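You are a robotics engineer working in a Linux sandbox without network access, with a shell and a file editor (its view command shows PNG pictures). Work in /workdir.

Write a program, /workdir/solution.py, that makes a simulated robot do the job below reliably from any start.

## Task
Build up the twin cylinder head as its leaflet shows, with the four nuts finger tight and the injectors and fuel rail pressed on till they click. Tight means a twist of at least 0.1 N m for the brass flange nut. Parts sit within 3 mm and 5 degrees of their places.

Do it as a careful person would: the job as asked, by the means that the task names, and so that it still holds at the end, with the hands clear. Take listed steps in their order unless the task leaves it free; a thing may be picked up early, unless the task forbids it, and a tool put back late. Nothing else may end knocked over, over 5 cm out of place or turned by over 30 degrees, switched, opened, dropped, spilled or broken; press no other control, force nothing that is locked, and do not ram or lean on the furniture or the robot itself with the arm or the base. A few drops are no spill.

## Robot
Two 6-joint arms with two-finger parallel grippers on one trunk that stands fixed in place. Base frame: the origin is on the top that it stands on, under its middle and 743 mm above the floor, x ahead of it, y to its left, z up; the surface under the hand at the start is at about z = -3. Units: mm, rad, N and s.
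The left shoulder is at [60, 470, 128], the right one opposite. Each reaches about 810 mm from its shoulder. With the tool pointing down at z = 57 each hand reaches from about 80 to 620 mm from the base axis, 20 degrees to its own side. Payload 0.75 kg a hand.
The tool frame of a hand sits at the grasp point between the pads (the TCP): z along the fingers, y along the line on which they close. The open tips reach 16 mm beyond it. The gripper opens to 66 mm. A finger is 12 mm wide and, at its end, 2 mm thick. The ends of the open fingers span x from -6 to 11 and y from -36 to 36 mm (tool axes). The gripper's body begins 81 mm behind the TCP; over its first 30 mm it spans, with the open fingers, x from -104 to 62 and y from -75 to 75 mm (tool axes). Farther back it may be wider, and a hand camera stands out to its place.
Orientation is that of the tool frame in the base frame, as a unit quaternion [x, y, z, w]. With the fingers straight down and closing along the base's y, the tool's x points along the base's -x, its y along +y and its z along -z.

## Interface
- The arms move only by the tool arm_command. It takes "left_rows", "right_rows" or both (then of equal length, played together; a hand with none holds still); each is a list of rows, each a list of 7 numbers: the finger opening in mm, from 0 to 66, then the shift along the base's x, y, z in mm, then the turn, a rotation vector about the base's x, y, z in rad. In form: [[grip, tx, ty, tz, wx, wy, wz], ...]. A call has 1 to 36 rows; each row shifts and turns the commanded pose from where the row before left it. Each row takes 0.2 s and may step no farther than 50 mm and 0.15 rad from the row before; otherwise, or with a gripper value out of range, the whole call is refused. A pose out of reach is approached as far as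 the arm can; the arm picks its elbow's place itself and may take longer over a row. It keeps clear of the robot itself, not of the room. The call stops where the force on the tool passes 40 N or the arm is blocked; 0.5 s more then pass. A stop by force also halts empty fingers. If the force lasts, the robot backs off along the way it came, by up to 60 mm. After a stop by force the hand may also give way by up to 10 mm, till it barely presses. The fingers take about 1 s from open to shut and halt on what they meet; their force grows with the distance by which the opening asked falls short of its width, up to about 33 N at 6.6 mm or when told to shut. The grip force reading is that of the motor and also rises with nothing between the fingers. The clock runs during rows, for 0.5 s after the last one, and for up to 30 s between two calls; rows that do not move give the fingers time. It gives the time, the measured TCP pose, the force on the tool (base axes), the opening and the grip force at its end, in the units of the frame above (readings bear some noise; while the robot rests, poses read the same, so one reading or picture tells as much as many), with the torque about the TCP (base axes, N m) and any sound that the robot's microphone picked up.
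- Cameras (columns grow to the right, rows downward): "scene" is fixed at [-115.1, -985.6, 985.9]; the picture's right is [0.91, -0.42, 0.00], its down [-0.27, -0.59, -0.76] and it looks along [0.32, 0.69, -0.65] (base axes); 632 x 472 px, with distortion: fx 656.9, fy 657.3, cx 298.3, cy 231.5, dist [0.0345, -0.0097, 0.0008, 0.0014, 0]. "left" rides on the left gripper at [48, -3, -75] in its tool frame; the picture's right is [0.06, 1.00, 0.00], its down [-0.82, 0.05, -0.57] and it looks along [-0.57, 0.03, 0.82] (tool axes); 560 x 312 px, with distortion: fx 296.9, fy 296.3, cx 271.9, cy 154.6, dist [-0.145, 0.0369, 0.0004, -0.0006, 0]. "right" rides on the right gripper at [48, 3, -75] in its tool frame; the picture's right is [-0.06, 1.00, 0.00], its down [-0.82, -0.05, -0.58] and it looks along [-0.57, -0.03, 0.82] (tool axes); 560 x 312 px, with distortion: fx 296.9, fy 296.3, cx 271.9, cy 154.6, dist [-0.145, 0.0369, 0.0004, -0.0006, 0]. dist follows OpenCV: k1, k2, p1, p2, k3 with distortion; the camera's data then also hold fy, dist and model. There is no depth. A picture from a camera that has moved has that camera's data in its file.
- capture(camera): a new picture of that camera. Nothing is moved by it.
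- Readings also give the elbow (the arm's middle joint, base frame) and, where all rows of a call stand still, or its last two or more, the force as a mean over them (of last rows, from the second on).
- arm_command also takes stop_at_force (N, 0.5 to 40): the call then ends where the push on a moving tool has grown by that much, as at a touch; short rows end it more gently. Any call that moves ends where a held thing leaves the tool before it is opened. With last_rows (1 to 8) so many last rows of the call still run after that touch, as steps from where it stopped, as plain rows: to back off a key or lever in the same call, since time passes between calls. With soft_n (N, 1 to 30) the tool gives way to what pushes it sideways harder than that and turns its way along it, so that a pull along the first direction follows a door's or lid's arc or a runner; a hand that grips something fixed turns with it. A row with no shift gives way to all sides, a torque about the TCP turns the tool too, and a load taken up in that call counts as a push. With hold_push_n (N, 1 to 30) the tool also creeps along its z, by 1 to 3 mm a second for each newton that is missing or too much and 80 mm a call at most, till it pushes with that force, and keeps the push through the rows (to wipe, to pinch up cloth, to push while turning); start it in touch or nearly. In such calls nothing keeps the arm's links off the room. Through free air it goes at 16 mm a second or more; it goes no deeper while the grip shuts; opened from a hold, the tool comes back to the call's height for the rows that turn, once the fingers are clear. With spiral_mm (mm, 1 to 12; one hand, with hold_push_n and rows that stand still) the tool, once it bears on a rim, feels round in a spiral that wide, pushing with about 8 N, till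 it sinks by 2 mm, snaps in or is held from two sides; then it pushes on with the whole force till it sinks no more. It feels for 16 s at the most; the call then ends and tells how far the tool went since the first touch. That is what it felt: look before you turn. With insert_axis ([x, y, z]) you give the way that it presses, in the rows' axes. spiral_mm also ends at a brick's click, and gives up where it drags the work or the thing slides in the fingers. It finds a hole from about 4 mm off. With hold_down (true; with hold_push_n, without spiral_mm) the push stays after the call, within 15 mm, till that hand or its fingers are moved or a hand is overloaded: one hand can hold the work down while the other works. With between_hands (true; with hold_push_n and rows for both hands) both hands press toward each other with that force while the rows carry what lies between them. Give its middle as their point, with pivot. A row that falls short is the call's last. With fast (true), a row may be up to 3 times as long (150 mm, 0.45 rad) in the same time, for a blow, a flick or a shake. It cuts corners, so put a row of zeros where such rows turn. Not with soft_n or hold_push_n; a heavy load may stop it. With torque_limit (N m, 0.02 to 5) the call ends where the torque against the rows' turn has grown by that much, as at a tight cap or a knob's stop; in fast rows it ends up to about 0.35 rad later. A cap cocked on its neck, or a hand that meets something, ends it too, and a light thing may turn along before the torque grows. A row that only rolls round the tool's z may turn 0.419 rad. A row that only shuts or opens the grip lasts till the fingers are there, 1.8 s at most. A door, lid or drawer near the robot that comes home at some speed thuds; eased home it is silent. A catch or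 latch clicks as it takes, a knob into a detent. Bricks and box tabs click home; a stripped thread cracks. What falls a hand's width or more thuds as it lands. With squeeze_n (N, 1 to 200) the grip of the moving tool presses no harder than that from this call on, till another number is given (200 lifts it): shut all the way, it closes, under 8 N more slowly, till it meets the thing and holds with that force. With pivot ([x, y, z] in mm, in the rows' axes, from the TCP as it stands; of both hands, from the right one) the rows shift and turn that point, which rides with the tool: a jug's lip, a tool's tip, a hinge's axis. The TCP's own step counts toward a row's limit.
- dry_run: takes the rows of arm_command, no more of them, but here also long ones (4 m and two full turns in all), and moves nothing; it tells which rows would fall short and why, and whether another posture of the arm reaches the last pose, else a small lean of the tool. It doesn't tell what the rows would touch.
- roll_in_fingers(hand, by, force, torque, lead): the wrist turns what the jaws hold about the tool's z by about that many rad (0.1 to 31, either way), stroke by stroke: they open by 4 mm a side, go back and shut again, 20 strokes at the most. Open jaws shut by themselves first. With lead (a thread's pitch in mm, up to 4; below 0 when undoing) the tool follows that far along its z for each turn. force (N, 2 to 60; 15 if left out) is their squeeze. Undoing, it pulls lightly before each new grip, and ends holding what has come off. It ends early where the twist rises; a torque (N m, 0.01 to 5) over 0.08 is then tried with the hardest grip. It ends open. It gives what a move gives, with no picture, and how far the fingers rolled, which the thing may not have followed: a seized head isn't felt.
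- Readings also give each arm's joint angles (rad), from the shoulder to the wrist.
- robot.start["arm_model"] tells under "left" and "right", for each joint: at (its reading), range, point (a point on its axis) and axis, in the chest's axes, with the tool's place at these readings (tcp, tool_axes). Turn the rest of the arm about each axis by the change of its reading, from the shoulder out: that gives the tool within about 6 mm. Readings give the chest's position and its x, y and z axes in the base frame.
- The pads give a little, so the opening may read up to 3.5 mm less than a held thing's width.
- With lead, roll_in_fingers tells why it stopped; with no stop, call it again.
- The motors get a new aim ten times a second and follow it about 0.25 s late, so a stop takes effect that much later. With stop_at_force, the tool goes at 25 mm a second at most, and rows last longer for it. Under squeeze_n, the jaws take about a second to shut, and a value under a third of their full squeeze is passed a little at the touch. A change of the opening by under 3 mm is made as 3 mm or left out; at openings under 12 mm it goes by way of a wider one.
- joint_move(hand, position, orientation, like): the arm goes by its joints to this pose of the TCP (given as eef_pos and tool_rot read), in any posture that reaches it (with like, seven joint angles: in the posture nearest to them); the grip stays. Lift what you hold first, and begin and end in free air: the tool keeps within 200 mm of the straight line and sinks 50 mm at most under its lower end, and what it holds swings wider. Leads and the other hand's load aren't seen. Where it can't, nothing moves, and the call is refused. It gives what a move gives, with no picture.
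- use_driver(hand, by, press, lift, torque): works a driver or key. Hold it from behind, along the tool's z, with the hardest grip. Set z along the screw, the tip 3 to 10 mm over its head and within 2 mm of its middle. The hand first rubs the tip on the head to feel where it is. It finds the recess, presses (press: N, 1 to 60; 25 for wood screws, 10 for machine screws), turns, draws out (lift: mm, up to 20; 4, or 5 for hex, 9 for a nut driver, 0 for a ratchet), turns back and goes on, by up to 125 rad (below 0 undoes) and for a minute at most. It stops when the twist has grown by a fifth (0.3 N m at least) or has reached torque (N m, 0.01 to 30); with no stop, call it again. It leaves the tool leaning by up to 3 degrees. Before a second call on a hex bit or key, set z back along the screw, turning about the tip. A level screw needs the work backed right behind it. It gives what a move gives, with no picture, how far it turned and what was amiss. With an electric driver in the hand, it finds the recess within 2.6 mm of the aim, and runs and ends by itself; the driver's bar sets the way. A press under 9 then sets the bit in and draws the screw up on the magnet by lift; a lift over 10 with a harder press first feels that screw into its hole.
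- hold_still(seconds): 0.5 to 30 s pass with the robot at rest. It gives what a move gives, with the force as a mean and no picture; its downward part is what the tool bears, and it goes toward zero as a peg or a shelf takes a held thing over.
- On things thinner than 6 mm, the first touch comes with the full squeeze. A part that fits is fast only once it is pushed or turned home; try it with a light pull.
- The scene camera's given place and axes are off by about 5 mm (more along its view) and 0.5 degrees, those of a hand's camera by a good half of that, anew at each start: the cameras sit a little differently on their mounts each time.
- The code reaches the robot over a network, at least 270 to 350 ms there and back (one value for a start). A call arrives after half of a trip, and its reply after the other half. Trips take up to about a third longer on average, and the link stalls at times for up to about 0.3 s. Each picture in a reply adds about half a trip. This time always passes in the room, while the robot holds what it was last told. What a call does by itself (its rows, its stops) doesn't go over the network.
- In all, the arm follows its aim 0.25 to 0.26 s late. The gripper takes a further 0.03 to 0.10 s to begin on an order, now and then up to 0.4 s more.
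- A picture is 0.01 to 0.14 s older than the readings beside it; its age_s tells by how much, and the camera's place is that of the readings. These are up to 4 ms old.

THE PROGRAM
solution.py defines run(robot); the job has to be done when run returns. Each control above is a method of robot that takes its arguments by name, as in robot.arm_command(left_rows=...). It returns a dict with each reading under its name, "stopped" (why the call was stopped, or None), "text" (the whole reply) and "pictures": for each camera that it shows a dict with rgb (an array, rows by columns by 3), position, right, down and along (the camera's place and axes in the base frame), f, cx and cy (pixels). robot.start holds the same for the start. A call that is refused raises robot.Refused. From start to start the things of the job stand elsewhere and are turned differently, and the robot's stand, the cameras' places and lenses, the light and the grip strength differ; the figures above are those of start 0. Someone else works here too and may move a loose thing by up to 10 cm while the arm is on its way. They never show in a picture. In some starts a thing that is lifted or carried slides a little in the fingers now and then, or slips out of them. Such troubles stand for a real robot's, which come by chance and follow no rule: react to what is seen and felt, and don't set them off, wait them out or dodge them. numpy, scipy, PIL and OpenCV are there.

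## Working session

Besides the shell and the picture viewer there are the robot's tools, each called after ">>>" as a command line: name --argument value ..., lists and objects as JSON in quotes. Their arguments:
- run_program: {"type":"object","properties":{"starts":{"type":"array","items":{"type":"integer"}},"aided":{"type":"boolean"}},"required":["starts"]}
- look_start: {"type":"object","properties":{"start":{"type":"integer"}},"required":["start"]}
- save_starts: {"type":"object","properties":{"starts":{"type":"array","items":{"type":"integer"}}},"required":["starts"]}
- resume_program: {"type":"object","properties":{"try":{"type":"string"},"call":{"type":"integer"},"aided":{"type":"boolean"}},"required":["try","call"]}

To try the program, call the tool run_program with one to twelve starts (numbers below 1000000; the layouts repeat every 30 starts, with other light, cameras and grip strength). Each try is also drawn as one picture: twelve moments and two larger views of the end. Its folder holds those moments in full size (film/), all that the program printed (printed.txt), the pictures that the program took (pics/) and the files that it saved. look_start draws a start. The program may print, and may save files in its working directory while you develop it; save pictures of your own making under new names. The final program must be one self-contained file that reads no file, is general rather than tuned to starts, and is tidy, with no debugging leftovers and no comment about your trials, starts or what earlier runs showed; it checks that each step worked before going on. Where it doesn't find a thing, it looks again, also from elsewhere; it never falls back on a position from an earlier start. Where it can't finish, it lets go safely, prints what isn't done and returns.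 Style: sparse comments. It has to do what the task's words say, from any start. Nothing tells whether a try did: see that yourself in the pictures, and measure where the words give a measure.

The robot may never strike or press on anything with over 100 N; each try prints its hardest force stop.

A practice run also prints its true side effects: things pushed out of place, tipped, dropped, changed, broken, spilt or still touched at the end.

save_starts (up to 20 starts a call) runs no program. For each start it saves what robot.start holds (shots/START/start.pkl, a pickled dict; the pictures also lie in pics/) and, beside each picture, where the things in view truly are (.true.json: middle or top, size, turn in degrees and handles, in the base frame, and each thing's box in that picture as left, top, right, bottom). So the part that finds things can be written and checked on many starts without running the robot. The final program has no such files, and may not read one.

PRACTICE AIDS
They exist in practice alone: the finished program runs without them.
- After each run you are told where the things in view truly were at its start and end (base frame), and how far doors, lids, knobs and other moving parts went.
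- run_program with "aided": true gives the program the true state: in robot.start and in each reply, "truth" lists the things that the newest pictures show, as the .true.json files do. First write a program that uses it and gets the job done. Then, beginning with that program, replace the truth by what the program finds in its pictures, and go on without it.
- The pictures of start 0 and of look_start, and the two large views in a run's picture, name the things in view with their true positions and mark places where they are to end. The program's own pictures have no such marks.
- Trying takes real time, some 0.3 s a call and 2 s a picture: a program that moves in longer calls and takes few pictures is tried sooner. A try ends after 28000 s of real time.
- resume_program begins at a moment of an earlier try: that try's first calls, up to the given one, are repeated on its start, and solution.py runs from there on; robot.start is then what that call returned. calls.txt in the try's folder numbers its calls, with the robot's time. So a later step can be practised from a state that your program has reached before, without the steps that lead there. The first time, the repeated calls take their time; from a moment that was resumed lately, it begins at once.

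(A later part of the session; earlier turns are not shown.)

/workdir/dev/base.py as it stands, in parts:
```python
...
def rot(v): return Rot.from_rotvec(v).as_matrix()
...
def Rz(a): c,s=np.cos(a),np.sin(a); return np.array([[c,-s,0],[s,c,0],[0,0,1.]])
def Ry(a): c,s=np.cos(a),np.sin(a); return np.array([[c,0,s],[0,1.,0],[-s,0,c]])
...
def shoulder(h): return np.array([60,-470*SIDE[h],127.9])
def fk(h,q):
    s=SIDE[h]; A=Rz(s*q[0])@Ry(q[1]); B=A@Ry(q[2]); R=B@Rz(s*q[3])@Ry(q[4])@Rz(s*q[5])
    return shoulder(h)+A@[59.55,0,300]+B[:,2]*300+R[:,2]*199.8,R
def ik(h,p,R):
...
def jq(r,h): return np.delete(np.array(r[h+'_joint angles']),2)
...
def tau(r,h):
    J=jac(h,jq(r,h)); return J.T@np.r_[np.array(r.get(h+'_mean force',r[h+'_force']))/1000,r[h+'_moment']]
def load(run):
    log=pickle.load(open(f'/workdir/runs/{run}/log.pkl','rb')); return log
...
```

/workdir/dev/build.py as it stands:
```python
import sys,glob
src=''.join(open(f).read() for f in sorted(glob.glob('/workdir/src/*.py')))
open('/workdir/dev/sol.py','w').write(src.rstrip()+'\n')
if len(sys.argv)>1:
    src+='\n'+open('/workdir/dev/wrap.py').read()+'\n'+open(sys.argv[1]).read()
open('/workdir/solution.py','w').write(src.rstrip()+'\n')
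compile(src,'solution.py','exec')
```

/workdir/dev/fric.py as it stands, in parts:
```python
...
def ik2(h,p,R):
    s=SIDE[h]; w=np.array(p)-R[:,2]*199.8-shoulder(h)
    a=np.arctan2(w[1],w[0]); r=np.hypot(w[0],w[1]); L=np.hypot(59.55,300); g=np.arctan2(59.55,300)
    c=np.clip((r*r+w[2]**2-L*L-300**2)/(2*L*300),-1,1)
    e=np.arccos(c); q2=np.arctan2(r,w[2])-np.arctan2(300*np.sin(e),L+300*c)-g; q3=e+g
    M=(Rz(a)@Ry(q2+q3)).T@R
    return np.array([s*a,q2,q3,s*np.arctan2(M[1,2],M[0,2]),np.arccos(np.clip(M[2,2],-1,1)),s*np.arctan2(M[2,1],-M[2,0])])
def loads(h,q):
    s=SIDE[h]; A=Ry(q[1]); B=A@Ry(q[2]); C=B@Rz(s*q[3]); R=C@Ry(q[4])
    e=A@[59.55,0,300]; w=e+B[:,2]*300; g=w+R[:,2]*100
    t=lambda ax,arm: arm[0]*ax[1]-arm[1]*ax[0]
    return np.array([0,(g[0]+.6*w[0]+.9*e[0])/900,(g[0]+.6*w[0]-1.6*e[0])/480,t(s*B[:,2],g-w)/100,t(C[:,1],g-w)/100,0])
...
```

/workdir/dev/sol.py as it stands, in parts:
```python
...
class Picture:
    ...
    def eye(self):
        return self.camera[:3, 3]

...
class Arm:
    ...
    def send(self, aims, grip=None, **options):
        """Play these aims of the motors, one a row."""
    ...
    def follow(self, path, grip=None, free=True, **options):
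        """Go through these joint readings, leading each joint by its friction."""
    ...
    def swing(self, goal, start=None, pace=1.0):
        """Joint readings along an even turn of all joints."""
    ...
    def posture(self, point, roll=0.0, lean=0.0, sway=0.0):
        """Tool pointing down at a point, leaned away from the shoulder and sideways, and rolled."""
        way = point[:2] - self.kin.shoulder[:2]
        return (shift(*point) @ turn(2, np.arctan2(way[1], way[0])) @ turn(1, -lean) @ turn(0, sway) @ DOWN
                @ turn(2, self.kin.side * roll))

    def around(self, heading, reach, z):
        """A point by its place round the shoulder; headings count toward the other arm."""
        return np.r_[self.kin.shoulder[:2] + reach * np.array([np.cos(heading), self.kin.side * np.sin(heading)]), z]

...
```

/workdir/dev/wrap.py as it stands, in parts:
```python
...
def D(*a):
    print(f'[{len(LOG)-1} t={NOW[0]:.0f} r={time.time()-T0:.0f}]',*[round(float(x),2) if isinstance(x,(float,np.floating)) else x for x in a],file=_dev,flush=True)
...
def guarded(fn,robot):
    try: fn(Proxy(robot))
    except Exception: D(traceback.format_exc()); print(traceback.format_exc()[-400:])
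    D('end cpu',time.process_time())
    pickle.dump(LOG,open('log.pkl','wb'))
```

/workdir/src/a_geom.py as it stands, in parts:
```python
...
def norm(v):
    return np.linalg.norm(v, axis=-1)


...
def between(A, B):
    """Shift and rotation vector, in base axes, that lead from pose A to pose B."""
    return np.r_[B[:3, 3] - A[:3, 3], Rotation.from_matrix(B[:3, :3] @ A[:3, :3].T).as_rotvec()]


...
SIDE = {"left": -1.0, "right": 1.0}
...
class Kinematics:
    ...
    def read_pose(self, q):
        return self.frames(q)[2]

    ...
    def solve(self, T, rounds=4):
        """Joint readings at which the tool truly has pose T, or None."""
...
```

>>> run_program --starts '[0,1]' --aided true

```text
start 0: the program ran to its end; ended at 119 s after 72 calls; force stops 0; side effects: none; picture: runs/010_start0/film.png
truly, at the start (base frame, mm): shimmed tappet middle [328.0, 348.0, 9.0], turned -4.0 degrees; shimmed tappet middle [476.0, 69.0, 9.0], turned 150.0 degrees; shimmed tappet middle [204.0, 48.0, 9.0], turned 57.0 degrees; shimmed tappet middle [554.0, -4.0, 9.0], turned 99.0 degrees; camshaft middle [310.0, 269.0, 18.0], turned 177.0 degrees; cam bearing cap middle [432.0, -459.0, 6.0], turned 152.0 degrees; cam bearing cap middle [507.0, -66.0, 6.0], turned 95.0 degrees; brass flange nut middle [369.0, -331.0, 3.0], turned -41.0 degrees; brass flange nut middle [415.0, -243.0, 3.0], turned -48.0 degrees; brass flange nut middle [340.0, -208.0, 3.0], turned 121.0 degrees; brass flange nut middle [394.0, -284.0, 3.0], turned -56.0 degrees; port injector middle [83.0, -242.0, 6.0], turned -38.0 degrees; fuel rail middle [513.0, -175.0, 7.0], turned -32.0 degrees; long lead boot middle [293.0, 432.0, 7.0], turned 1.0 degrees; long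 lead boot middle [335.0, 441.0, 7.0], turned 1.0 degrees; long lead boot middle [251.0, 439.0, 7.0], turned 1.0 degrees
truly, at the end (base frame, mm): shimmed tappet middle [328.0, 348.0, 9.0], turned -4.0 degrees; shimmed tappet middle [476.0, 69.0, 9.0], turned 150.0 degrees; shimmed tappet middle [204.0, 48.0, 9.0], turned 57.0 degrees; shimmed tappet middle [554.0, -4.0, 9.0], turned 99.0 degrees; camshaft middle [310.0, 269.0, 18.0], turned 177.0 degrees; cam bearing cap middle [432.0, -459.0, 6.0], turned 152.0 degrees; cam bearing cap middle [507.0, -66.0, 6.0], turned 95.0 degrees; brass flange nut middle [369.0, -331.0, 3.0], turned -41.0 degrees; brass flange nut middle [415.0, -243.0, 3.0], turned -48.0 degrees; brass flange nut middle [340.0, -208.0, 3.0], turned 121.0 degrees; brass flange nut middle [394.0, -284.0, 3.0], turned -56.0 degrees; port injector middle [83.0, -242.0, 6.0], turned -38.0 degrees; fuel rail middle [513.0, -175.0, 7.0], turned -32.0 degrees; cylinder head leaflet middle [691.0, -72.0, 123.0], turned -88.0 degrees; long lead boot middle [335.0, 441.0, 7.0], turned 1.0 degrees; long lead boot middle [293.0, 432.0, 7.0], turned 1.0 degrees

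start 1: the program ran to its end; ended at 118 s after 65 calls; force stops 0; side effects: none; picture: runs/010_start1/film.png
truly, at the start (base frame, mm): shimmed tappet middle [527.0, 321.0, 3.0], turned -158.0 degrees; shimmed tappet middle [200.0, 104.0, 3.0], turned -23.0 degrees; shimmed tappet middle [414.0, 484.0, 3.0], turned -172.0 degrees; shimmed tappet middle [473.0, 175.0, 3.0], turned -23.0 degrees; camshaft middle [396.0, 269.0, 28.0], turned 173.0 degrees; cam bearing cap middle [455.0, 112.0, 0.0], turned -152.0 degrees; cam bearing cap middle [262.0, -254.0, 0.0], turned -16.0 degrees; brass flange nut middle [313.0, -209.0, -3.0], turned 27.0 degrees; brass flange nut middle [359.0, -230.0, -3.0], turned -28.0 degrees; brass flange nut middle [246.0, -184.0, -3.0], turned -65.0 degrees; brass flange nut middle [109.0, 42.0, -3.0], turned 35.0 degrees; port injector middle [359.0, -167.0, 0.0], turned -104.0 degrees; port injector middle [484.0, -10.0, 0.0], turned 106.0 degrees; fuel rail middle [265.0, -348.0, 1.0], turned -12.0 degrees; cylinder head leaflet middle [647.0, 12.0, 133.0], turned -97.0 degrees
truly, at the end (base frame, mm): shimmed tappet middle [527.0, 321.0, 3.0], turned -158.0 degrees; shimmed tappet middle [200.0, 104.0, 3.0], turned -23.0 degrees; shimmed tappet middle [414.0, 484.0, 3.0], turned -172.0 degrees; shimmed tappet middle [473.0, 175.0, 3.0], turned -23.0 degrees; camshaft middle [396.0, 269.0, 28.0], turned 173.0 degrees; cam bearing cap middle [455.0, 112.0, 0.0], turned -152.0 degrees; cam bearing cap middle [262.0, -254.0, 0.0], turned -16.0 degrees; brass flange nut middle [313.0, -209.0, -3.0], turned 27.0 degrees; brass flange nut middle [359.0, -230.0, -3.0], turned -28.0 degrees; brass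 flange nut middle [246.0, -184.0, -3.0], turned -65.0 degrees; brass flange nut middle [109.0, 42.0, -3.0], turned 35.0 degrees; port injector middle [359.0, -167.0, 0.0], turned -104.0 degrees; port injector middle [484.0, -10.0, 0.0], turned 106.0 degrees; fuel rail middle [265.0, -348.0, 1.0], turned -12.0 degrees; cylinder head leaflet middle [647.0, 12.0, 133.0], turned -97.0 degrees
```

```bash
cd /workdir; cat runs/010_start0/dev.txt;  python3 dev/fric.py 010_start0 010_start1
```

```text
[1 t=2 r=1] left miss [ 0.    5.61  8.46  0.   -8.67  5.  ] [ 1.2  -1.01 -3.88]
[2 t=4 r=2] line [0.87 0.57 0.84] [-4.    5.62 -7.64  0.    8.42 -7.  ]
[3 t=5 r=2] line [-0.25  0.35 -0.68] [-2.   -1.49  3.57  2.   -1.67 -7.  ]
[4 t=6 r=3] line [-0.37  0.1   0.95] [ 3.   -5.38  1.36 -3.   -3.58  9.  ]
[5 t=7 r=4] line [-1.48  0.59  1.58] [  2.   -10.39   3.46   0.    -3.67  10.  ]
[9 t=12 r=5] settle [0.71 1.22 0.5 ]
[10 t=17 r=8] left miss [  5.    12.6  -21.81   2.    13.62  -2.  ] [-0.49 -2.89  0.69]
[11 t=18 r=9] line [ 1.77  3.06 -1.85] [-5.  -1.4  8.6 -7.  -2.8 -2. ]
[12 t=19 r=9] line [-0.33 -0.97  0.29] [ 0.   -1.16  0.74  5.   -3.17 -1.  ]
[13 t=20 r=10] line [-0.96 -0.76  1.86] [ 5.  -3.4 -1.4 -5.  -0.8  1. ]
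[14 t=22 r=10] line [-1.7  -0.98  1.71] [ 3.   -5.4   2.19  3.   -2.38  1.  ]
[18 t=26 r=12] settle [-0.05  0.78  1.52]
[19 t=35 r=16] left miss [-2.    5.24  2.02  2.    2.15 -0.  ] [ 0.4   0.09 -2.83]
[20 t=36 r=17] line [0.49 0.8  0.41] [-0.    0.56 -2.31 -5.    3.16 -4.  ]
[21 t=37 r=17] line [-0.06 -0.84 -0.62] [ 3.   -1.35  4.7  -2.   -7.94  0.  ]
[22 t=38 r=18] line [-0.73 -0.11  1.85] [-0.   -2.44 -3.31  3.    3.16  2.  ]
[23 t=40 r=18] line [-0.26  0.4   1.1 ] [-2.   -3.76  1.02  3.   -1.85 -2.  ]
[27 t=44 r=20] settle [-0.23 -1.09 -3.27]
[28 t=50 r=23] left miss [  2.     3.64 -17.36   2.    21.12   0.  ] [-2.34  0.15  2.85]
[29 t=51 r=24] line [ 1.44  2.06 -1.18] [-5.    1.57  0.8   0.    2.04 -0.  ]
[30 t=52 r=25] line [ 0.84  1.12 -1.04] [-4.   -3.25  8.92  3.   -7.26  2.  ]
[31 t=54 r=25] line [-0.24 -0.58  2.8 ] [-0.   -1.43 -6.2   3.    1.04 -0.  ]
[32 t=55 r=26] line [-0.71 -0.18  0.28] [ 0.   -7.36 11.64  3.   -9.88 -2.  ]
[36 t=59 r=28] settle [-0.45 -0.14  0.86]
[37 t=62 r=29] right miss [ 5.   10.61  3.46 -2.   -1.67  3.  ] [ 0.72  1.75 -3.67]
[38 t=63 r=30] line [-0.32 -0.9   0.45] [ 2.   -3.38  1.36 -5.    0.42 -0.  ]
[39 t=64 r=31] line [ 1.13 -1.2  -1.27] [-5.   -1.49  5.57 -2.   -5.67 -7.  ]
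[40 t=65 r=31] line [-0.47 -0.25  2.  ] [ 2.   -1.38 -5.64 -2.    5.42 -2.  ]
[41 t=67 r=32] line [-0.4  -0.48 -0.29] [-2.   -6.39  6.46  2.   -6.67 -2.  ]
[45 t=71 r=34] settle [ 0.26  0.69 -0.58]
[46 t=76 r=36] right miss [ 0.   -7.4   4.19 -3.    1.62  3.  ] [-1.17 -1.72  2.  ]
[47 t=78 r=37] line [ 1.32  1.   -1.31] [ 2.   8.6 -8.4 -5.   3.2 -1. ]
[48 t=79 r=38] line [ 1.14  0.84 -3.87] [ 2.    5.84  4.74 -5.   -5.17 -1.  ]
[49 t=80 r=38] line [-0.73  0.51 -0.29] [ 2.   1.6 -1.4 -0.   3.2 -1. ]
[50 t=82 r=39] line [-0.94  0.82  0.66] [ 2.    1.6  -4.81  2.    4.62  5.  ]
[54 t=86 r=41] settle [ 0.77 -1.21  0.55]
[55 t=94 r=45] right miss [ 3.    5.24  2.02 -3.   -1.85  3.  ] [ 0.41  0.99 -2.45]
[56 t=96 r=45] line [ 0.94 -1.5  -0.28] [-5.    0.56 -0.31  0.    2.16 -7.  ]
[57 t=97 r=46] line [0.29 0.24 0.58] [-0.   -1.35  0.7   0.   -3.94  2.  ]
[58 t=98 r=46] line [-0.9   0.15 -0.42] [ 2.   -2.44  3.69  0.   -1.84 -0.  ]
[59 t=99 r=47] line [-0.52 -0.61  1.39] [-2.    0.24 -5.98  3.    9.15 -5.  ]
[63 t=104 r=49] settle [-0.79  0.74  0.79]
[64 t=110 r=52] right miss [ -4.    10.64 -21.36  -3.    19.12  -3.  ] [ 1.72 -1.95  0.83]
[65 t=111 r=53] line [-1.43  1.28 -1.11] [ 3.   -1.43  5.8   2.   -2.96  4.  ]
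[66 t=112 r=53] line [0.62 1.05 0.6 ] [ 0.    0.75 -2.08  2.   -4.26  0.  ]
[67 t=114 r=54] line [-0.85 -0.72  0.19] [-0.   -5.43  7.8   0.   -2.96 -2.  ]
[68 t=115 r=54] line [-0.35 -1.6   2.67] [-2.   -5.36 -0.36 -0.    2.12 -2.  ]
[72 t=119 r=57] settle [-1.45 -0.7   1.56]
[72 t=119 r=57] end cpu 0.72
010_start0 left 36 p0 [328.5 132.5 274.3] off [ -0.7   1.1   9.5 -20.3 -16.2  -0. ] R0 [-9.  -7.3 -2. ] 
   d [ 1.4  9.2 14.8  1.3  5.6  1.8] dG [ 0.  11.8 -6.7 -7.  -2.5 -0. ] sag [ 0.  22.8  8.3 -7.  -0.4  0. ] rms [2.  3.3 4.1 2.6 4.  2.5] short [-0.8  0.3  1.1 -0.3  1.5 -0.4]
010_start0 right 36 p0 [ 316.6 -159.4  273.5] off [ -0.6  -1.1   7.7  13.8 -12.7  -0.4] R0 [ 5.  -5.4  0.6] 
   d [ 1.4 10.2  9.2  1.9  3.   1.8] dG [ 0.   8.3 -0.6 -8.3  2.8 -0. ] sag [-0.  23.8  8.  -8.3  2.2  0. ] rms [1.3 2.9 3.7 2.2 3.2 3.2] short [ 0.3  1.4  1.1  0.4  0.5 -0.2]
010_start1 left 36 p0 [325.4 140.7 264.9] off [  0.2   0.8   7.5 -16.1 -15.2   0.7] R0 [-3.3 -4.9  0.7] 
   d [ 1.8  7.3 -4.   0.9  2.8  2.4] dG [ 0.  10.4 13.2 -7.1  1.  -0. ] sag [ 0.  19.1  9.3 -7.1  1.8  0. ] rms [2.9 2.1 3.4 1.8 2.9 3.3] short [ 0.7  0.7  0.5 -0.6  0.3  1.4]
010_start1 right 29 p0 [277.  -88.1 304.5] off [ -1.1  -2.6   8.4  18.9 -11.4  -1.9] R0 [ 9.  -3.7  0.9] 
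   d [1.9 7.9 3.  2.8 4.8 1.7] dG [ 0.   9.7  6.1 -3.5 -0.4 -0. ] sag [ 0.  23.8  7.5 -3.5  5.6  0. ] rms [1.2 2.8 4.9 1.1 3.7 2.3] short [ 0.2  0.3 -0.3 -0.5 -0.1 -0.3]
```

```bash
cd /workdir && cat > dev/lag.py <<'E'
import sys; sys.path.insert(0,'/workdir/dev')
from base import *
np.set_printoptions(precision=1,formatter={'float':lambda x:'%6.1f'%x})
L=load(sys.argv[1]); a,b=int(sys.argv[2]),int(sys.argv[3]); h='left'
st=L[0][2]; p,R=fk(h,jq(st,h)); p=p+[-.7,1.1,9.5]; R=rot([-.0203,-.0162,0])@R; q0=ik(h,p,R)
for i,(n,k,r,_) in enumerate(L):
    if n=='arm_command' and h+'_rows' in k:
        rows=np.array(k[h+'_rows'])
        for x in rows: p=p+x[1:4]; R=rot(x[4:])@R
        q=ik(h,p,R)
        if a<=i<=b: print('%2d %2d'%(i,len(rows)),'dcmd',(q-q0)*1e3,'dq',(jq(r,h)-jq(st,h))*1e3,'lag',(jq(r,h)-q)*1e3)
        st=r; q0=q
E
python3 dev/lag.py 010_start0 1 36
```

```text
 1  8 dcmd [-200.0 -622.7  627.0   -0.6  -12.8 -898.2] dq [-199.0 -618.0  623.0    0.0  -14.0 -892.0] lag [   1.3   22.3    2.3    0.6    0.7    6.5]
 2  3 dcmd [  -0.0  -12.5   31.8    0.0  -24.5   -5.0] dq [  -4.0   -7.0   24.0    0.0  -16.0  -12.0] lag [  -2.6   27.8   -5.4    0.6    9.1   -0.5]
 3  1 dcmd [   5.1   -7.4   19.5   -0.1  -18.3   12.1] dq [   2.0   -9.0   23.0    2.0  -20.0    0.0] lag [  -5.8   26.2   -1.9    2.8    7.5  -12.6]
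 4  1 dcmd [   0.0   24.2  -31.4   -3.1   19.6    7.0] dq [   5.0   -2.0  -14.0   -5.0    8.0   16.0] lag [  -0.8    0.1   15.5    0.9   -4.1   -3.6]
 5  3 dcmd [  -8.1    7.3  -41.8    9.3   36.7  -13.9] dq [  -1.0    2.0  -38.0    3.0   33.0    1.0] lag [   6.3   -5.3   19.2   -5.4   -7.8   11.3]
 6  1 dcmd [  -0.0    0.1   -3.5    0.0    3.7    0.0] dq [   0.0    2.0   -6.0    0.0    4.0    0.0] lag [   6.3   -3.3   16.7   -5.4   -7.5   11.3]
 7  1 dcmd [  -2.0   -0.2   18.6   -0.0    0.2  -10.0] dq [  -2.0    2.0    0.0    2.0    5.0  -15.0] lag [   6.4   -1.2   -1.9   -3.4   -2.6    6.4]
 8  1 dcmd [   0.0   -0.1    2.6   -6.1   -8.4   10.0] dq [  -4.0    0.0    4.0    0.0    0.0   -2.0] lag [   2.3   -1.1   -0.5    2.7    5.8   -5.6]
 9  1 dcmd [   5.0    6.3  -17.4   -2.0   -5.4    0.0] dq [   0.0    5.0   -2.0   -4.0   -5.0    7.0] lag [  -2.7   -2.4   14.9    0.7    6.2    1.4]
10 21 dcmd [   6.9  648.2 -782.1    1.3  142.7 2500.8] dq [   9.0  660.0 -792.0    4.0  138.0 2498.0] lag [  -0.6    9.4    5.1    3.4    1.5   -1.4]
11  4 dcmd [ -10.1  -62.8   96.5   -7.9  -64.9    2.4] dq [ -10.0  -30.0   90.0   -9.0  -60.0    0.0] lag [  -0.5   42.2   -1.4    2.2    6.4   -3.8]
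12  1 dcmd [  10.0   -2.8    8.3   13.1   -9.9    0.0] dq [   5.0   -4.0    9.0   12.0  -13.0    1.0] lag [  -5.5   41.0   -0.6    1.1    3.3   -2.9]
13  1 dcmd [  -0.1   40.1  -33.5  -11.0   23.9   -0.2] dq [   5.0    2.0  -19.0  -10.0   15.0    2.0] lag [  -0.4    2.9   13.9    2.2   -5.6   -0.7]
14  3 dcmd [  -5.0   16.1  -58.4   11.1   44.5   -4.9] dq [  -2.0   14.0  -56.0    8.0   42.0    0.0] lag [   2.6    0.8   16.3   -1.0   -8.1    4.2]
15  1 dcmd [  -0.0    5.4   -2.2   -9.1    2.4   -0.0] dq [  -1.0    4.0   -2.0    0.0    2.0   -3.0] lag [   1.6   -0.6   16.5    8.1   -8.5    1.3]
16  1 dcmd [  -0.0    1.4   -0.1   -3.0    0.1    7.0] dq [   0.0    3.0    0.0   -8.0    2.0    1.0] lag [   1.6    1.0   16.6    3.1   -6.6   -4.7]
17  1 dcmd [  -2.0  -36.6    0.2   11.1   -8.3    0.0] dq [  -2.0    0.0    0.0   10.0   -4.0    2.0] lag [   1.6   37.5   16.3    2.0   -2.3   -2.8]
18  1 dcmd [   0.0   -1.6    0.1  -11.1   10.3   -5.1] dq [   0.0   -2.0   -5.0   -8.0    7.0    0.0] lag [   1.6   37.1   11.2    5.1   -5.6    2.3]
19 36 dcmd [  -1.4 -630.1  871.7   12.0 -721.6 -4501.9] dq [  -2.0 -642.0  862.0    5.0 -710.0 -4501.0] lag [   1.0   25.2    1.5   -1.9    6.0    3.2]
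20  3 dcmd [   5.0   -9.5   35.5   -8.0  -35.2   -0.0] dq [   2.0   -9.0   33.0   -7.0  -32.0   -4.0] lag [  -2.0   25.7   -1.0   -0.8    9.2   -0.8]
21  1 dcmd [   0.1   -1.7   13.4   11.0  -13.1    5.1] dq [   3.0   -3.0   18.0    3.0  -21.0    4.0] lag [   0.9   24.4    3.6   -8.8    1.3   -1.9]
22  1 dcmd [  -5.0   24.9  -31.7    1.9   25.9    0.2] dq [  -3.0    0.0  -19.0    5.0   21.0    2.0] lag [   2.9   -0.5   16.3   -5.8   -3.6   -0.1]
23  3 dcmd [  -0.0    6.8  -34.1   -9.1   29.9   -5.0] dq [  -2.0    3.0  -33.0    0.0   28.0   -4.0] lag [   0.9   -4.3   17.5    3.3   -5.5    0.9]
24  1 dcmd [   5.0    3.7   -1.0    0.0    1.9    7.0] dq [   0.0    2.0   -2.0   -1.0    2.0    0.0] lag [  -4.0   -6.0   16.5    2.3   -5.4   -6.1]
25  1 dcmd [   2.0    0.0   16.0    0.0    0.0    2.0] dq [   0.0    4.0    2.0    0.0    2.0    0.0] lag [  -6.0   -2.0    2.5    2.2   -3.4   -8.1]
26  1 dcmd [   2.1  -24.6  -16.1   -2.2   -8.2    2.1] dq [   7.0    0.0   -6.0   -7.0    0.0    7.0] lag [  -1.1   22.6   12.5   -2.5    4.8   -3.2]
27  1 dcmd [ -10.0   -2.1   21.0   11.1   -2.1  -10.0] dq [  -7.0    0.0   13.0   14.0   -9.0   -7.0] lag [   1.9   24.7    4.5    0.4   -2.1   -0.1]
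28 25 dcmd [   4.2  705.9 -915.2   -8.3  420.2 3003.2] dq [   4.0  686.0 -906.0   -7.0  424.0 3002.0] lag [   1.7    4.8   13.8    1.7    1.7   -1.3]
29  4 dcmd [  -7.1  -56.1   93.4   -1.8  -73.4   -0.1] dq [  -7.0  -18.0   78.0   -2.0  -63.0    0.0] lag [   1.8   42.9   -1.6    1.6   12.1   -1.2]
30  1 dcmd [  10.0   -5.7   16.1    0.0  -14.8   -0.1] dq [   1.0   -9.0   25.0    3.0  -22.0    2.0] lag [  -7.2   39.6    7.3    4.5    4.9    0.8]
31  1 dcmd [  -0.0   44.0  -42.2    0.1   28.4   -5.0] dq [   4.0    6.0  -32.0    0.0   21.0   -2.0] lag [  -3.2    1.6   17.5    4.5   -2.5    3.8]
32  3 dcmd [  -0.0   17.4  -53.9   -3.0   43.1   -0.1] dq [   0.0   10.0  -42.0    0.0   33.0   -2.0] lag [  -3.2   -5.8   29.4    7.5  -12.6    1.9]
33  1 dcmd [  -0.0    7.5  -12.0    0.0   10.1    5.0] dq [   0.0   12.0  -21.0    0.0   15.0    0.0] lag [  -3.1   -1.3   20.4    7.5   -7.7   -3.1]
34  1 dcmd [   0.0  -41.6   26.1   -3.0  -13.6    2.1] dq [   0.0    0.0    6.0   -6.0   -1.0    0.0] lag [  -3.2   40.3    0.3    4.5    4.9   -5.1]
35  1 dcmd [   0.0   -4.5    3.4    9.1   -0.0    2.0] dq [   0.0   -5.0    7.0    3.0   -4.0    2.0] lag [  -3.2   39.8    3.9   -1.6    1.0   -5.2]
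36  1 dcmd [   0.0    0.2  -19.9   -0.0    0.0   -0.0] dq [   0.0    0.0   -6.0    2.0    2.0    2.0] lag [  -3.2   39.6   17.8    0.4    2.9   -3.2]
```

```bash
cd /workdir && cat > dev/ikfit.py <<'E'
import sys; sys.path.insert(0,'/workdir/dev')
sys.argv=sys.argv[:1]
from fric import *
def fkj(h,q):
    s=SIDE[h]; Z=Rz(s*q[0]); A=Z@Ry(q[1]); B=A@Ry(q[2]); C=B@Rz(s*q[3]); E=C@Ry(q[4]); R=E@Rz(s*q[5])
    o=shoulder(h); e=o+A@[59.55,0,300]; w=e+B[:,2]*300; p=w+R[:,2]*199.8
    ax=np.array([[0,0,s],Z[:,1],Z[:,1],s*B[:,2],C[:,1],s*E[:,2]]); d=(p-np.array([o,o,e,w,w,w]))/1e3
    return p,R,np.vstack([(ax[:,[1,2,0]]*d[:,[2,0,1]]-ax[:,[2,0,1]]*d[:,[1,2,0]]).T,ax.T])
def rv(R): return cv2.Rodrigues(R)[0].ravel()
sets=[]
for run,h,off in (('010_start0','left',[-.7,1.1,9.5,-20.3,-16.2,0]),('010_start0','right',[-.6,-1.1,7.7,13.8,-12.7,-.4]),('010_start1','left',[.2,.8,7.5,-16.1,-15.2,.7])):
    L=load(run); st=L[0][2]; p,R=fk(h,jq(st,h)); p=p+off[:3]; R=rot(np.array(off[3:])/1e3)@R; calls=[]; q0=ik2(h,p,R); qp=jq(st,h)
    for n,k,r,_ in L:
        if n=='arm_command' and h+'_rows' in k:
            P=[]
            for x in np.array(k[h+'_rows']):
                for _ in range(2): p=p+x[1:4]/2; R=rot(x[4:]/2)@R; P.append((p,R))
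            calls.append((P,qp,jq(r,h))); qp=jq(r,h)
    sets.append((h,q0,calls))
def score(w,lam,tp,tr,sub,N,minit,verbose=False):
    tot=[]
    for h,q0,calls in sets:
        qc=q0.copy(); W=np.array([1,1,1,w,w,w]); Q=[]
        for P,qa,qb in calls:
            if len(P)>12: qc=ik2(h,*P[-11]); P=P[-10:]
            for p,R in (P[1::2] if sub==0 else P if sub==1 else P+P[-1:]*5):
                for it in range(N):
                    a,A,J=fkj(h,qc); e=np.r_[(p-a)/1e3,rv(R@A.T)]
                    if it>=minit and np.linalg.norm(e[:3])<tp and np.linalg.norm(e[3:])<tr: break
                    J=J*W[:,None]; qc=qc+J.T@np.linalg.solve(J@J.T+lam**2*np.eye(6),e*W)
            Q.append(qc)
        qa=np.array([c[1] for c in calls]); qb=np.array([c[2] for c in calls]); lag=(qb-np.array(Q))*1e3; d=np.sign(qb-qa); G=np.array([loads(h,q) for q in qb]); small=np.array([len(c[0])<12 for c in calls])
        out=[]
        for j in range(6):
            m=(np.abs(qb-qa)[:,j]>.0025)&small; X=np.c_[np.ones(len(d)),-d[:,j],G[:,j],-d[:,j]*G[:,j]*(j==1)][m]
            x=np.linalg.solve(X.T@X+1e-3*np.eye(4),X.T@lag[m,j]); out.append(np.std(lag[m,j]-X@x))
            if verbose: print(h,j,x,out[-1])
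        tot.append(out)
    return np.mean(tot,0)
if __name__=='__main__':
    rng=np.random.default_rng(0); res=[]; t=time.time()
    print('exact',score(1,1e-3,1e-6,1e-6,0,5,0))
    while time.time()-t<150:
        a=(rng.choice([.1,.2,.3,.5,1]),rng.choice([.01,.02,.03,.05,.1,.2]),rng.choice([.2,.5,1,1.5,2,3])*1e-3,rng.choice([.005,.01,.02,.03,.05]),rng.integers(3),rng.choice([1,30]),rng.integers(2))
        s=score(*a); res.append((s.mean(),a,s))
    res.sort(key=lambda r:r[0]); print(len(res))
    for r in res[:12]: print(round(r[0],2),[float(x) for x in r[1]],r[2])
    score(*res[0][1],verbose=True)
E
python3 dev/ikfit.py
```

```text
exact [2.079 1.843 3.64  2.55  3.15  2.677]
2685
2.57 [0.2, 0.05, 0.0002, 0.005, 2.0, 30.0, 0.0] [2.044 1.714 3.331 2.591 3.079 2.641]
2.57 [0.2, 0.05, 0.0002, 0.03, 2.0, 30.0, 0.0] [2.044 1.714 3.331 2.591 3.079 2.641]
2.57 [0.2, 0.05, 0.0002, 0.005, 2.0, 30.0, 0.0] [2.044 1.714 3.331 2.591 3.079 2.641]
2.57 [0.2, 0.05, 0.0002, 0.05, 2.0, 30.0, 0.0] [2.044 1.714 3.331 2.591 3.079 2.641]
2.57 [0.3, 0.05, 0.0002, 0.03, 2.0, 30.0, 0.0] [2.049 1.708 3.357 2.565 3.083 2.642]
2.57 [0.3, 0.05, 0.0002, 0.05, 1.0, 30.0, 1.0] [2.049 1.708 3.357 2.565 3.083 2.642]
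2.58 [0.3, 0.05, 0.0002, 0.02, 2.0, 1.0, 0.0] [2.048 1.745 3.391 2.564 3.086 2.641]
2.59 [0.5, 0.05, 0.0002, 0.03, 1.0, 30.0, 1.0] [2.054 1.746 3.416 2.556 3.1   2.648]
2.59 [0.1, 0.01, 0.0002, 0.01, 0.0, 30.0, 0.0] [2.067 1.758 3.489 2.521 3.057 2.653]
2.59 [0.1, 0.01, 0.0002, 0.02, 0.0, 30.0, 0.0] [2.067 1.758 3.489 2.521 3.057 2.653]
2.59 [0.1, 0.01, 0.0002, 0.05, 0.0, 30.0, 1.0] [2.067 1.758 3.489 2.521 3.057 2.653]
2.59 [0.1, 0.01, 0.0002, 0.02, 0.0, 30.0, 1.0] [2.067 1.758 3.489 2.521 3.057 2.653]
left 0 [-0.438  1.227  0.     0.   ] 2.037902907732707
left 1 [ 4.188  9.16  16.88  11.082] 1.8413863739591367
left 2 [-10.549   6.695  19.315   0.   ] 3.4406177802596334
left 3 [  0.204   1.628 -74.997   0.   ] 3.266346209720741
left 4 [-0.654  4.105 -0.848  0.   ] 3.6234553892915664
left 5 [-0.491  1.207  0.     0.   ] 2.3042872571251363
right 0 [0.858 1.522 0.    0.   ] 1.4612275380221553
right 1 [ 2.076  7.517 20.62  10.745] 1.1293320324552614
right 2 [-1.082  6.631 10.078  0.   ] 2.78647175688723
right 3 [ -0.952   1.099 -26.566   0.   ] 2.4542330667249366
right 4 [-0.348  2.526  3.403  0.   ] 2.6570470850748418
right 5 [-1.164  0.963  0.     0.   ] 2.91026508948121
left 0 [-0.385  1.177  0.     0.   ] 2.6320038324713613
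left 1 [ 1.342  6.759 17.589  9.5  ] 2.1699590493156653
left 2 [6.278 7.19  2.678 0.   ] 3.767276972084178
left 3 [  0.297   0.913 -36.708   0.   ] 2.0532632627828726
left 4 [0.094 1.843 2.542 0.   ] 2.957667652505207
left 5 [-0.623  1.063  0.     0.   ] 2.709232714326711
```

```bash
cd /workdir && python3 - <<'E'
import sys; sys.path.insert(0,'/workdir/dev')
from base import *
L=load('010_start0')
for i in range(0,19):
    r=L[i][2]; h='left'; q=jq(r,h); p,R=fk(h,q); Rq=Rot.from_quat(r[h+'_tool_rot']).as_matrix()
    print(i,r['t'],np.round(p-r[h+'_eef_pos'],1),np.round((ik(h,r[h+'_eef_pos'],Rq)-q)*1e3,1),np.round(tau(r,h)/[43,265,227,10,37,10]*1e3,1), jq(r,'right'))
print(L[3][2]['text'])
E
```

```text
0 0.0 [-0.1 -0.1 -0.8] [-0.1 -2.9  1.3 -0.3 -2.9  1.8] [ 9.1  0.1  0.4 16.3  2.   2. ] [0.881 0.176 1.218 0.    1.759 0.88 ]
1 2.3 [ 0.3  0.  -0.2] [ 1.3 -1.2  0.4 -0.5 -0.2  0.2] [  5.1  -0.   -4.9  16.4 -17.    3. ] [ 0.881  0.176  1.218 -0.003  1.759  0.88 ]
2 3.8 [ 0.3  0.  -0.2] [ 0.7 -0.6 -0.   0.1  0.5 -0.5] [  7.    0.8  -4.7  22.8 -16.8   0. ] [ 0.881  0.176  1.218 -0.003  1.759  0.88 ]
3 4.8 [-0.  -0.1 -0.1] [-0.4 -0.8  0.4 -0.1 -0.7  2.7] [ -7.4   0.1  -5.3 -30.2 -16.8  -3. ] [ 0.881  0.176  1.218 -0.003  1.759  0.88 ]
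4 5.9 [-0.2 -0.2 -0.1] [-1.   0.2 -0.3  0.2  0.3 -1. ] [2.2 1.  4.7 9.4 8.6 0. ] [ 0.881  0.176  1.218 -0.003  1.759  0.88 ]
5 7.3 [-0.4  0.3 -0.3] [ 0.4  0.5 -1.5 -0.5 -1.   0.8] [ 0.   0.7  5.1  2.1 11.5  3. ] [ 0.881  0.176  1.218 -0.003  1.759  0.88 ]
6 8.4 [ 0.2 -0.1 -0.4] [ 0.6 -1.6  0.1 -0.5 -0.6  0.9] [0.3 2.  5.7 0.5 8.3 5. ] [ 0.881  0.176  1.218 -0.003  1.759  0.88 ]
7 9.5 [-0.1 -0.3  0.3] [-0.6  0.2  0.9 -0.8 -0.1  0.5] [ 3.3 -0.9 -2.  10.7 -5.5  3. ] [ 0.881  0.176  1.218 -0.003  1.759  0.88 ]
8 10.5 [-0.2 -0.2  0.3] [-0.   0.9  0.1 -1.3  0.4  0.8] [ 2.8 -1.3 -2.3 13.4  2.2 -1. ] [ 0.881  0.176  1.218 -0.003  1.759  0.88 ]
9 11.5 [ 0.1  0.4 -0.3] [ 1.  -0.7 -0.4  0.6 -1.   2.5] [ 0.4  0.5  5.6  3.3 22.9 -1. ] [ 0.881  0.176  1.218 -0.003  1.759  0.88 ]
10 16.6 [ 0.2 -0.1 -0.7] [ 0.9 -0.1 -2.4 -1.9  2.1 -0.3] [ -7.    2.5   7.5 -11.   31.   -1. ] [ 0.881  0.176  1.218 -0.003  1.759  0.88 ]
11 18.3 [ 0.1 -0.2 -0.5] [-0.6 -0.2 -1.2  0.8  1.2 -0.8] [ -3.   -0.5  -6.5   1.3 -31.9  -0.1] [ 0.881  0.176  1.218 -0.003  1.759  0.88 ]
12 19.4 [0.2 0.2 0.4] [ 1.2  0.6  0.5 -0.9  0.4  2.3] [  2.2  -0.4  -7.3   0.2 -37.4  -1. ] [ 0.881  0.176  1.218 -0.003  1.759  0.88 ]
13 20.5 [ 0.  -0.3 -0.2] [ 0.2  1.1 -2.5 -1.4  3.2 -1.6] [ -9.9   1.3   6.2 -17.8  26.7   1.1] [ 0.881  0.176  1.218 -0.003  1.759  0.88 ]
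14 22.0 [0.2 0.2 0.4] [ 0.1  0.6  0.5  1.1  0.4 -0.3] [ 3.9  2.2  7.3  7.  30.6  4. ] [ 0.881  0.176  1.218 -0.003  1.759  0.88 ]
15 23.1 [ 0.  -0.2 -0.5] [ 0.1  1.6 -4.1 -0.9  4.   1. ] [ 4.2  0.8  4.5 15.6 21.7 -0. ] [ 0.881  0.176  1.218 -0.003  1.759  0.88 ]
16 24.1 [-0.4 -0.3  0.1] [-1.6  1.1 -1.5  0.9  1.1  1.8] [ 9.9  2.2  7.3 20.1 29.9 -1.9] [ 0.881  0.176  1.218 -0.003  1.759  0.88 ]
17 25.2 [ 0.2  0.1 -0. ] [ 0.9 -0.  -0.1 -0.7  0.6  0.3] [ 4.1  1.9 -0.   2.9 -6.8  1. ] [ 0.881  0.176  1.218 -0.003  1.759  0.88 ]
18 26.4 [-0.2 -0.4  0.1] [-0.5  1.6 -2.  -1.2  3.1  0.4] [ -3.4   1.5  -2.6  -5.4 -23.   -1. ] [ 0.881  0.176  1.218 -0.003  1.759  0.88 ]
t: 4.8
left_eef_pos: [251.0, 309.4, 286.4]
left_tool_rot: [0.344, 0.939, -0.001, 0.0]
left_force: [3.7, -1.3, 2.7]
left_moment: [0.1, 0.06, -0.03]
left_finger_gap: 66.0
left_grasp_force: 0.0
left_joint angles: [0.698, -0.344, 0.0, 1.728, 0.002, 1.758, -0.007]
left_elbow: [25.1, 499.0, 430.9]
right_eef_pos: [317.4, -158.5, 265.6]
right_tool_rot: [-0.001, 1.0, -0.006, -0.002]
right_force: [-1.6, -1.6, -2.0]
right_moment: [0.11, -0.03, 0.03]
right_finger_gap: 66.0
right_grasp_force: 0.1
right_joint angles: [0.881, 0.176, 0.0, 1.218, -0.003, 1.759, 0.88]
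right_elbow: [131.1, -383.9, 413.1]
left joints allow a turn about the tool's z of: [2.967, -2.967]
chest position: [0.1, 0.1, 127.9]
chest axes: [[1.0, 0.0, 0.0], [0.0, 1.0, 0.0], [0.0, 0.0, 1.0]]
```

```bash
cd /workdir && sed -n 1,30p runs/008_start12/solution.py | cut -c1-170; sed -i "s/h='left'/h=sys.argv[4]/; s/R=rot(\[-.0203,-.0162,0\])/R=rot([.018*SIDE[h],-.014,0])/" dev/lag.py; python3 dev/lag.py 008_start12 1 48 right
```

```text
import sys; sys.path.insert(0,'/workdir/dev')
from base import *
np.set_printoptions(precision=1)
def run(robot):
    g=Rig(robot)
    def Q(h): return ik(h,*g.pose(h))
    def jmove(dq,n,rest=0):
        k={}
        for h in SIDE:
            q0=ik(h,*g.cmd[h]); P=[fk(h,q0+dq*i/n) for i in range(n+1)]
            k[h+'_rows']=[[66,*(b[0]-a[0]),*rv(b[1]@a[1].T)] for a,b in zip(P,P[1:])]+[[66,0,0,0,0,0,0]]*rest
        q={h:Q(h) for h in SIDE}; g.call('arm_command',**k)
        return {h:Q(h)-q[h] for h in SIDE}
    for (x,y,z,pt) in((250,330,170,0),(330,250,170,0),(400,130,190,0),(460,130,180,0),(400,200,180,-.8)):
        for h in SIDE: g.move(h,[x,-y*SIDE[h],z],Ry(pt)@DOWN)
        d=np.array([.03,.07,-.05,.04,.04,.04])
        jmove(-d*.9,3)
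        print('pose',x,y,z,pt)
        for sg,n,rest in((1,3,0),(-1,3,0),(1,1,0),(-1,1,4)):
            m=jmove(sg*d,n,rest); print('  ',sg,n,rest,*[(sg*d-m[h])/2*np.sign(sg*d)*1000 for h in SIDE])
        m=jmove(d,2); m=jmove(d*0,1,4); print('   creep',*[m[h]*np.sign(d)*1000 for h in SIDE])
        if y==250:
          for i in range(4): m=jmove(np.sign(d)*.001,1); print('   1mrad',*[m[h]*np.sign(d)*1000 for h in SIDE])
    g.move('left',[330,330,250],DOWN)
    for P in([270,-460],[130,-30]):
        g.move('right',[*P,150],DOWN,0); g.move('right',[*P,40],DOWN,0)
        for i in range(12):
            r=g.rows('right',[[0,0,0,-5,0,0,0]]+[[0]*7]*2)
            if i>1: print(g.cmd['right'][0][2].round(1),r['right_eef_pos'],r['right_mean force'],r['right_moment'],(ik('right',*g.cmd['right'])-Q('right'))*1000)
            if r['right_mean force'][2]>24: break
 2 11 dcmd [-245.5 -567.0  938.9    3.5 -380.5 -244.7] dq [-241.0 -550.0  923.0    1.0 -372.0 -237.0] lag [   1.7   25.4    4.8   -3.2    2.1    4.8]
 3  3 dcmd [ -27.9  -62.6   44.1  -34.8  -35.3  -38.7] dq [ -30.0  -63.0   44.0  -29.0  -35.0  -42.0] lag [  -0.4   25.0    4.7    2.5    2.4    1.5]
 4  3 dcmd [  31.0   69.6  -49.0   38.6   39.2   43.0] dq [  25.0   40.0  -30.0   28.0   26.0   35.0] lag [  -6.4   -4.5   23.7   -8.1  -10.8   -6.5]
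 5  3 dcmd [ -31.0  -69.6   49.0  -38.6  -39.2  -43.0] dq [ -28.0  -42.0   33.0  -26.0  -30.0  -40.0] lag [  -3.4   23.0    7.7    4.5   -1.6   -3.5]
 6  1 dcmd [  31.0   69.6  -49.0   38.6   39.2   43.0] dq [  28.0   37.0  -29.0   27.0   28.0   40.0] lag [  -6.4   -9.5   27.7   -7.1  -12.8   -6.5]
 7  5 dcmd [ -31.0  -69.6   49.0  -38.6  -39.2  -43.0] dq [ -25.0  -38.0   29.0  -29.0  -26.0  -39.0] lag [  -0.4   22.0    7.7    2.5    0.4   -2.5]
 8  2 dcmd [  31.0   69.6  -49.0   38.6   39.2   43.0] dq [  23.0   49.0  -40.0   31.0   33.0   39.0] lag [  -8.4    1.5   16.7   -5.1   -5.8   -6.5]
 9  5 dcmd [   0.0    0.0    0.0    0.0    0.0    0.0] dq [   0.0    1.0   -1.0    2.0    0.0    0.0] lag [  -8.4    2.5   15.7   -3.1   -5.8   -6.5]
11  5 dcmd [  46.1  364.1 -355.5   -5.0  -14.8   45.1] dq [  45.0  369.0 -355.0    0.0  -15.0   43.0] lag [  -9.5    7.3   16.2    1.9   -5.9   -8.6]
12  3 dcmd [ -27.6  -62.3   43.7  -34.9  -35.2  -38.1] dq [ -19.0  -32.0   32.0  -35.0  -27.0  -29.0] lag [  -1.0   37.7    4.5    1.7    2.2    0.5]
13  3 dcmd [  30.6   69.3  -48.6   38.8   39.1   42.3] dq [  25.0   32.0  -28.0   33.0   23.0   33.0] lag [  -6.6    0.4   25.1   -4.0  -13.9   -8.8]
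14  3 dcmd [ -30.6  -69.3   48.6  -38.8  -39.1  -42.3] dq [ -23.0  -34.0   29.0  -33.0  -28.0  -31.0] lag [   1.0   35.7    5.5    1.7   -2.8    2.5]
15  1 dcmd [  30.6   69.3  -48.6   38.8   39.1   42.3] dq [  23.0   35.0  -33.0   31.0   28.0   33.0] lag [  -6.6    1.4   21.1   -6.0  -13.9   -6.8]
16  5 dcmd [ -30.6  -69.3   48.6  -38.8  -39.1  -42.3] dq [ -23.0  -35.0   35.0  -33.0  -31.0  -32.0] lag [   1.0   35.7    7.5   -0.3   -5.8    3.5]
17  2 dcmd [  30.6   69.3  -48.6   38.8   39.1   42.3] dq [  19.0   34.0  -33.0   35.0   33.0   26.0] lag [ -10.6    0.4   23.1   -4.0  -11.9  -12.8]
18  5 dcmd [   0.0    0.0    0.0    0.0    0.0    0.0] dq [   0.0    1.0   -2.0    2.0    0.0    2.0] lag [ -10.6    1.4   21.1   -2.0  -11.9  -10.8]
19  1 dcmd [   1.0    1.0   -1.0    1.0    1.0    1.1] dq [   0.0    0.0    0.0    0.0    0.0    0.0] lag [ -11.6    0.4   22.1   -3.0  -12.8  -11.8]
20  1 dcmd [   1.0    1.0   -1.0    1.0    1.0    1.1] dq [   4.0    2.0    0.0    0.0    0.0    4.0] lag [  -8.6    1.4   23.1   -4.0  -13.8   -8.9]
21  1 dcmd [   1.0    1.0   -1.0    1.0    1.0    1.1] dq [   3.0    0.0    0.0    0.0    2.0    3.0] lag [  -6.6    0.4   24.1   -4.9  -12.8   -6.9]
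22  1 dcmd [   1.0    1.0   -1.0    1.0    1.0    1.1] dq [   2.0    0.0    0.0    0.0    0.0    0.0] lag [  -5.7   -0.6   25.1   -5.9  -13.8   -8.0]
24  8 dcmd [  95.3  449.4 -694.9  -10.2  235.2   95.1] dq [  96.0  450.0 -687.0   -4.0  235.0  101.0] lag [  -5.0    0.0   33.0    0.3  -14.0   -2.1]
25  3 dcmd [ -27.3  -61.8   42.9  -35.3  -35.0  -37.2] dq [ -21.0  -22.0   31.0  -34.0  -33.0  -31.0] lag [   1.3   39.8   21.0    1.5  -12.0    4.2]
26  3 dcmd [  30.3   68.6  -47.7   39.2   38.9   41.4] dq [  23.0   26.0  -35.0   36.0   31.0   33.0] lag [  -6.0   -2.8   33.7   -1.7  -19.9   -4.2]
27  3 dcmd [ -30.3  -68.6   47.7  -39.2  -38.9  -41.4] dq [ -21.0  -23.0   26.0  -36.0  -22.0  -33.0] lag [   3.3   42.8   12.0    1.5   -3.0    4.2]
28  1 dcmd [  30.3   68.6  -47.7   39.2   38.9   41.4] dq [  24.0   21.0  -24.0   33.0   22.0   33.0] lag [  -3.0   -4.8   35.7   -4.7  -19.9   -4.2]
29  5 dcmd [ -30.3  -68.6   47.7  -39.2  -38.9  -41.4] dq [ -30.0  -24.0   29.0  -30.0  -22.0  -38.0] lag [  -2.7   39.8   17.0    4.5   -3.0   -0.8]
30  2 dcmd [  30.3   68.6  -47.7   39.2   38.9   41.4] dq [  27.0   22.0  -20.0   33.0   19.0   36.0] lag [  -6.0   -6.8   44.7   -1.7  -22.9   -6.2]
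31  5 dcmd [   0.0    0.0    0.0    0.0    0.0    0.0] dq [   0.0    0.0   -2.0    2.0    0.0    0.0] lag [  -6.0   -6.8   42.7    0.3  -22.9   -6.2]
33  5 dcmd [ -84.8  204.6 -316.8   -2.0  106.5  -85.2] dq [ -79.0  201.0 -304.0    0.0  101.0  -80.0] lag [  -0.2  -10.4   55.5    2.4  -28.4   -1.0]
34  3 dcmd [ -27.3  -61.0   41.4  -35.3  -34.2  -37.1] dq [ -24.0  -12.0   14.0  -37.0  -17.0  -33.0] lag [   3.0   38.6   28.2    0.7  -11.2    3.1]
35  3 dcmd [  30.3   67.7  -45.9   39.3   38.0   41.2] dq [  21.0   21.0  -26.0   35.0   24.0   30.0] lag [  -6.2   -8.2   48.1   -3.6  -25.2   -8.1]
36  3 dcmd [ -30.3  -67.7   45.9  -39.3  -38.0  -41.2] dq [ -23.0  -21.0   30.0  -35.0  -28.0  -30.0] lag [   1.0   38.6   32.2    0.7  -15.2    3.1]
37  1 dcmd [  30.3   67.7  -45.9   39.3   38.0   41.2] dq [  24.0   21.0  -25.0   32.0   25.0   26.0] lag [  -5.2   -8.2   53.1   -6.6  -28.2  -12.1]
38  5 dcmd [ -30.3  -67.7   45.9  -39.3  -38.0  -41.2] dq [ -24.0  -18.0   21.0  -32.0  -21.0  -30.0] lag [   1.0   41.6   28.2    0.7  -11.2   -0.9]
39  2 dcmd [  30.3   67.7  -45.9   39.3   38.0   41.2] dq [  24.0   25.0  -37.0   35.0   31.0   34.0] lag [  -5.2   -1.2   37.1   -3.6  -18.2   -8.1]
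40  5 dcmd [   0.0    0.0    0.0    0.0    0.0    0.0] dq [   0.0    2.0   -1.0    0.0    2.0    0.0] lag [  -5.2    0.8   36.1   -3.6  -16.2   -8.1]
42 14 dcmd [ 235.2 -677.1 1209.8 -872.6 -873.9  689.8] dq [ 232.0 -643.0 1181.0 -867.0 -862.0  701.0] lag [  -8.4   34.9    7.3    2.1   -4.3    3.1]
43  3 dcmd [ -27.9  -62.6   43.5  -32.9  -37.0  -39.4] dq [ -19.0  -63.0   42.0  -32.0  -32.0  -31.0] lag [   0.5   34.5    5.8    2.9    0.7   11.5]
44  3 dcmd [  31.0   69.6  -48.3   36.5   41.1   43.8] dq [  23.0   37.0  -33.0   28.0   30.0   29.0] lag [  -7.5    1.9   21.1   -5.6  -10.4   -3.3]
45  3 dcmd [ -31.0  -69.6   48.3  -36.5  -41.1  -43.8] dq [ -24.0  -31.0   24.0  -19.0  -28.0  -41.0] lag [  -0.5   40.5   -3.2   11.9    2.7   -0.5]
46  1 dcmd [  31.0   69.6  -48.3   36.5   41.1   43.8] dq [  24.0   29.0  -24.0   19.0   28.0   45.0] lag [  -7.5   -0.1   21.1   -5.6  -10.4    0.7]
47  5 dcmd [ -31.0  -69.6   48.3  -36.5  -41.1  -43.8] dq [ -24.0  -31.0   30.0  -29.0  -28.0  -35.0] lag [  -0.5   38.5    2.8    1.9    2.7    9.5]
48  2 dcmd [  31.0   69.6  -48.3   36.5   41.1   43.8] dq [  26.0   33.0  -30.0   29.0   30.0   38.0] lag [  -5.5    1.9   21.1   -5.6   -8.4    3.7]
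```

```bash
cd /workdir && cat > dev/e2.py <<'E'
def main(robot):
    a=Arm(robot,'left')
    T0=a.posture(a.around(.7,430,290),0,0)
    d=np.array([1,1,1,1,-1,1.])*1e-3
    def P(): return a.kin.read_pose(a.q)
    for name,step,n,rest,opt in (('1',1,1,0,{}),('4',4,1,0,{}),('4 rest',4,1,3,{}),('4 in4',4,4,0,{}),('.1',.1,1,0,{}),('4 stop',4,1,0,dict(stop_at_force=39))):
        q=a.kin.solve(T0); a.follow(a.swing(q-60*d)); a.follow([q-30*d,q,q,q]); E=[]
        P0=P(); C0=a.kin.read_pose(a.aim)
        for i in range(14):
            path=list(np.linspace(a.aim,a.aim+step*d,n+1)[1:]); a.send(path+path[-1:]*rest,**opt)
            E.append((between(P0,P())-between(C0,a.kin.read_pose(a.aim)))*[1,1,1,1e3,1e3,1e3])
        E=np.array(E); D(name,'sd',E.std(0),'diff sd',np.diff(E,axis=0).std(0),'\n',E[:,:3].T.round(1))
def run(robot): guarded(main,robot)
E
python3 dev/build.py dev/e2.py
```

```text
(no output)
```

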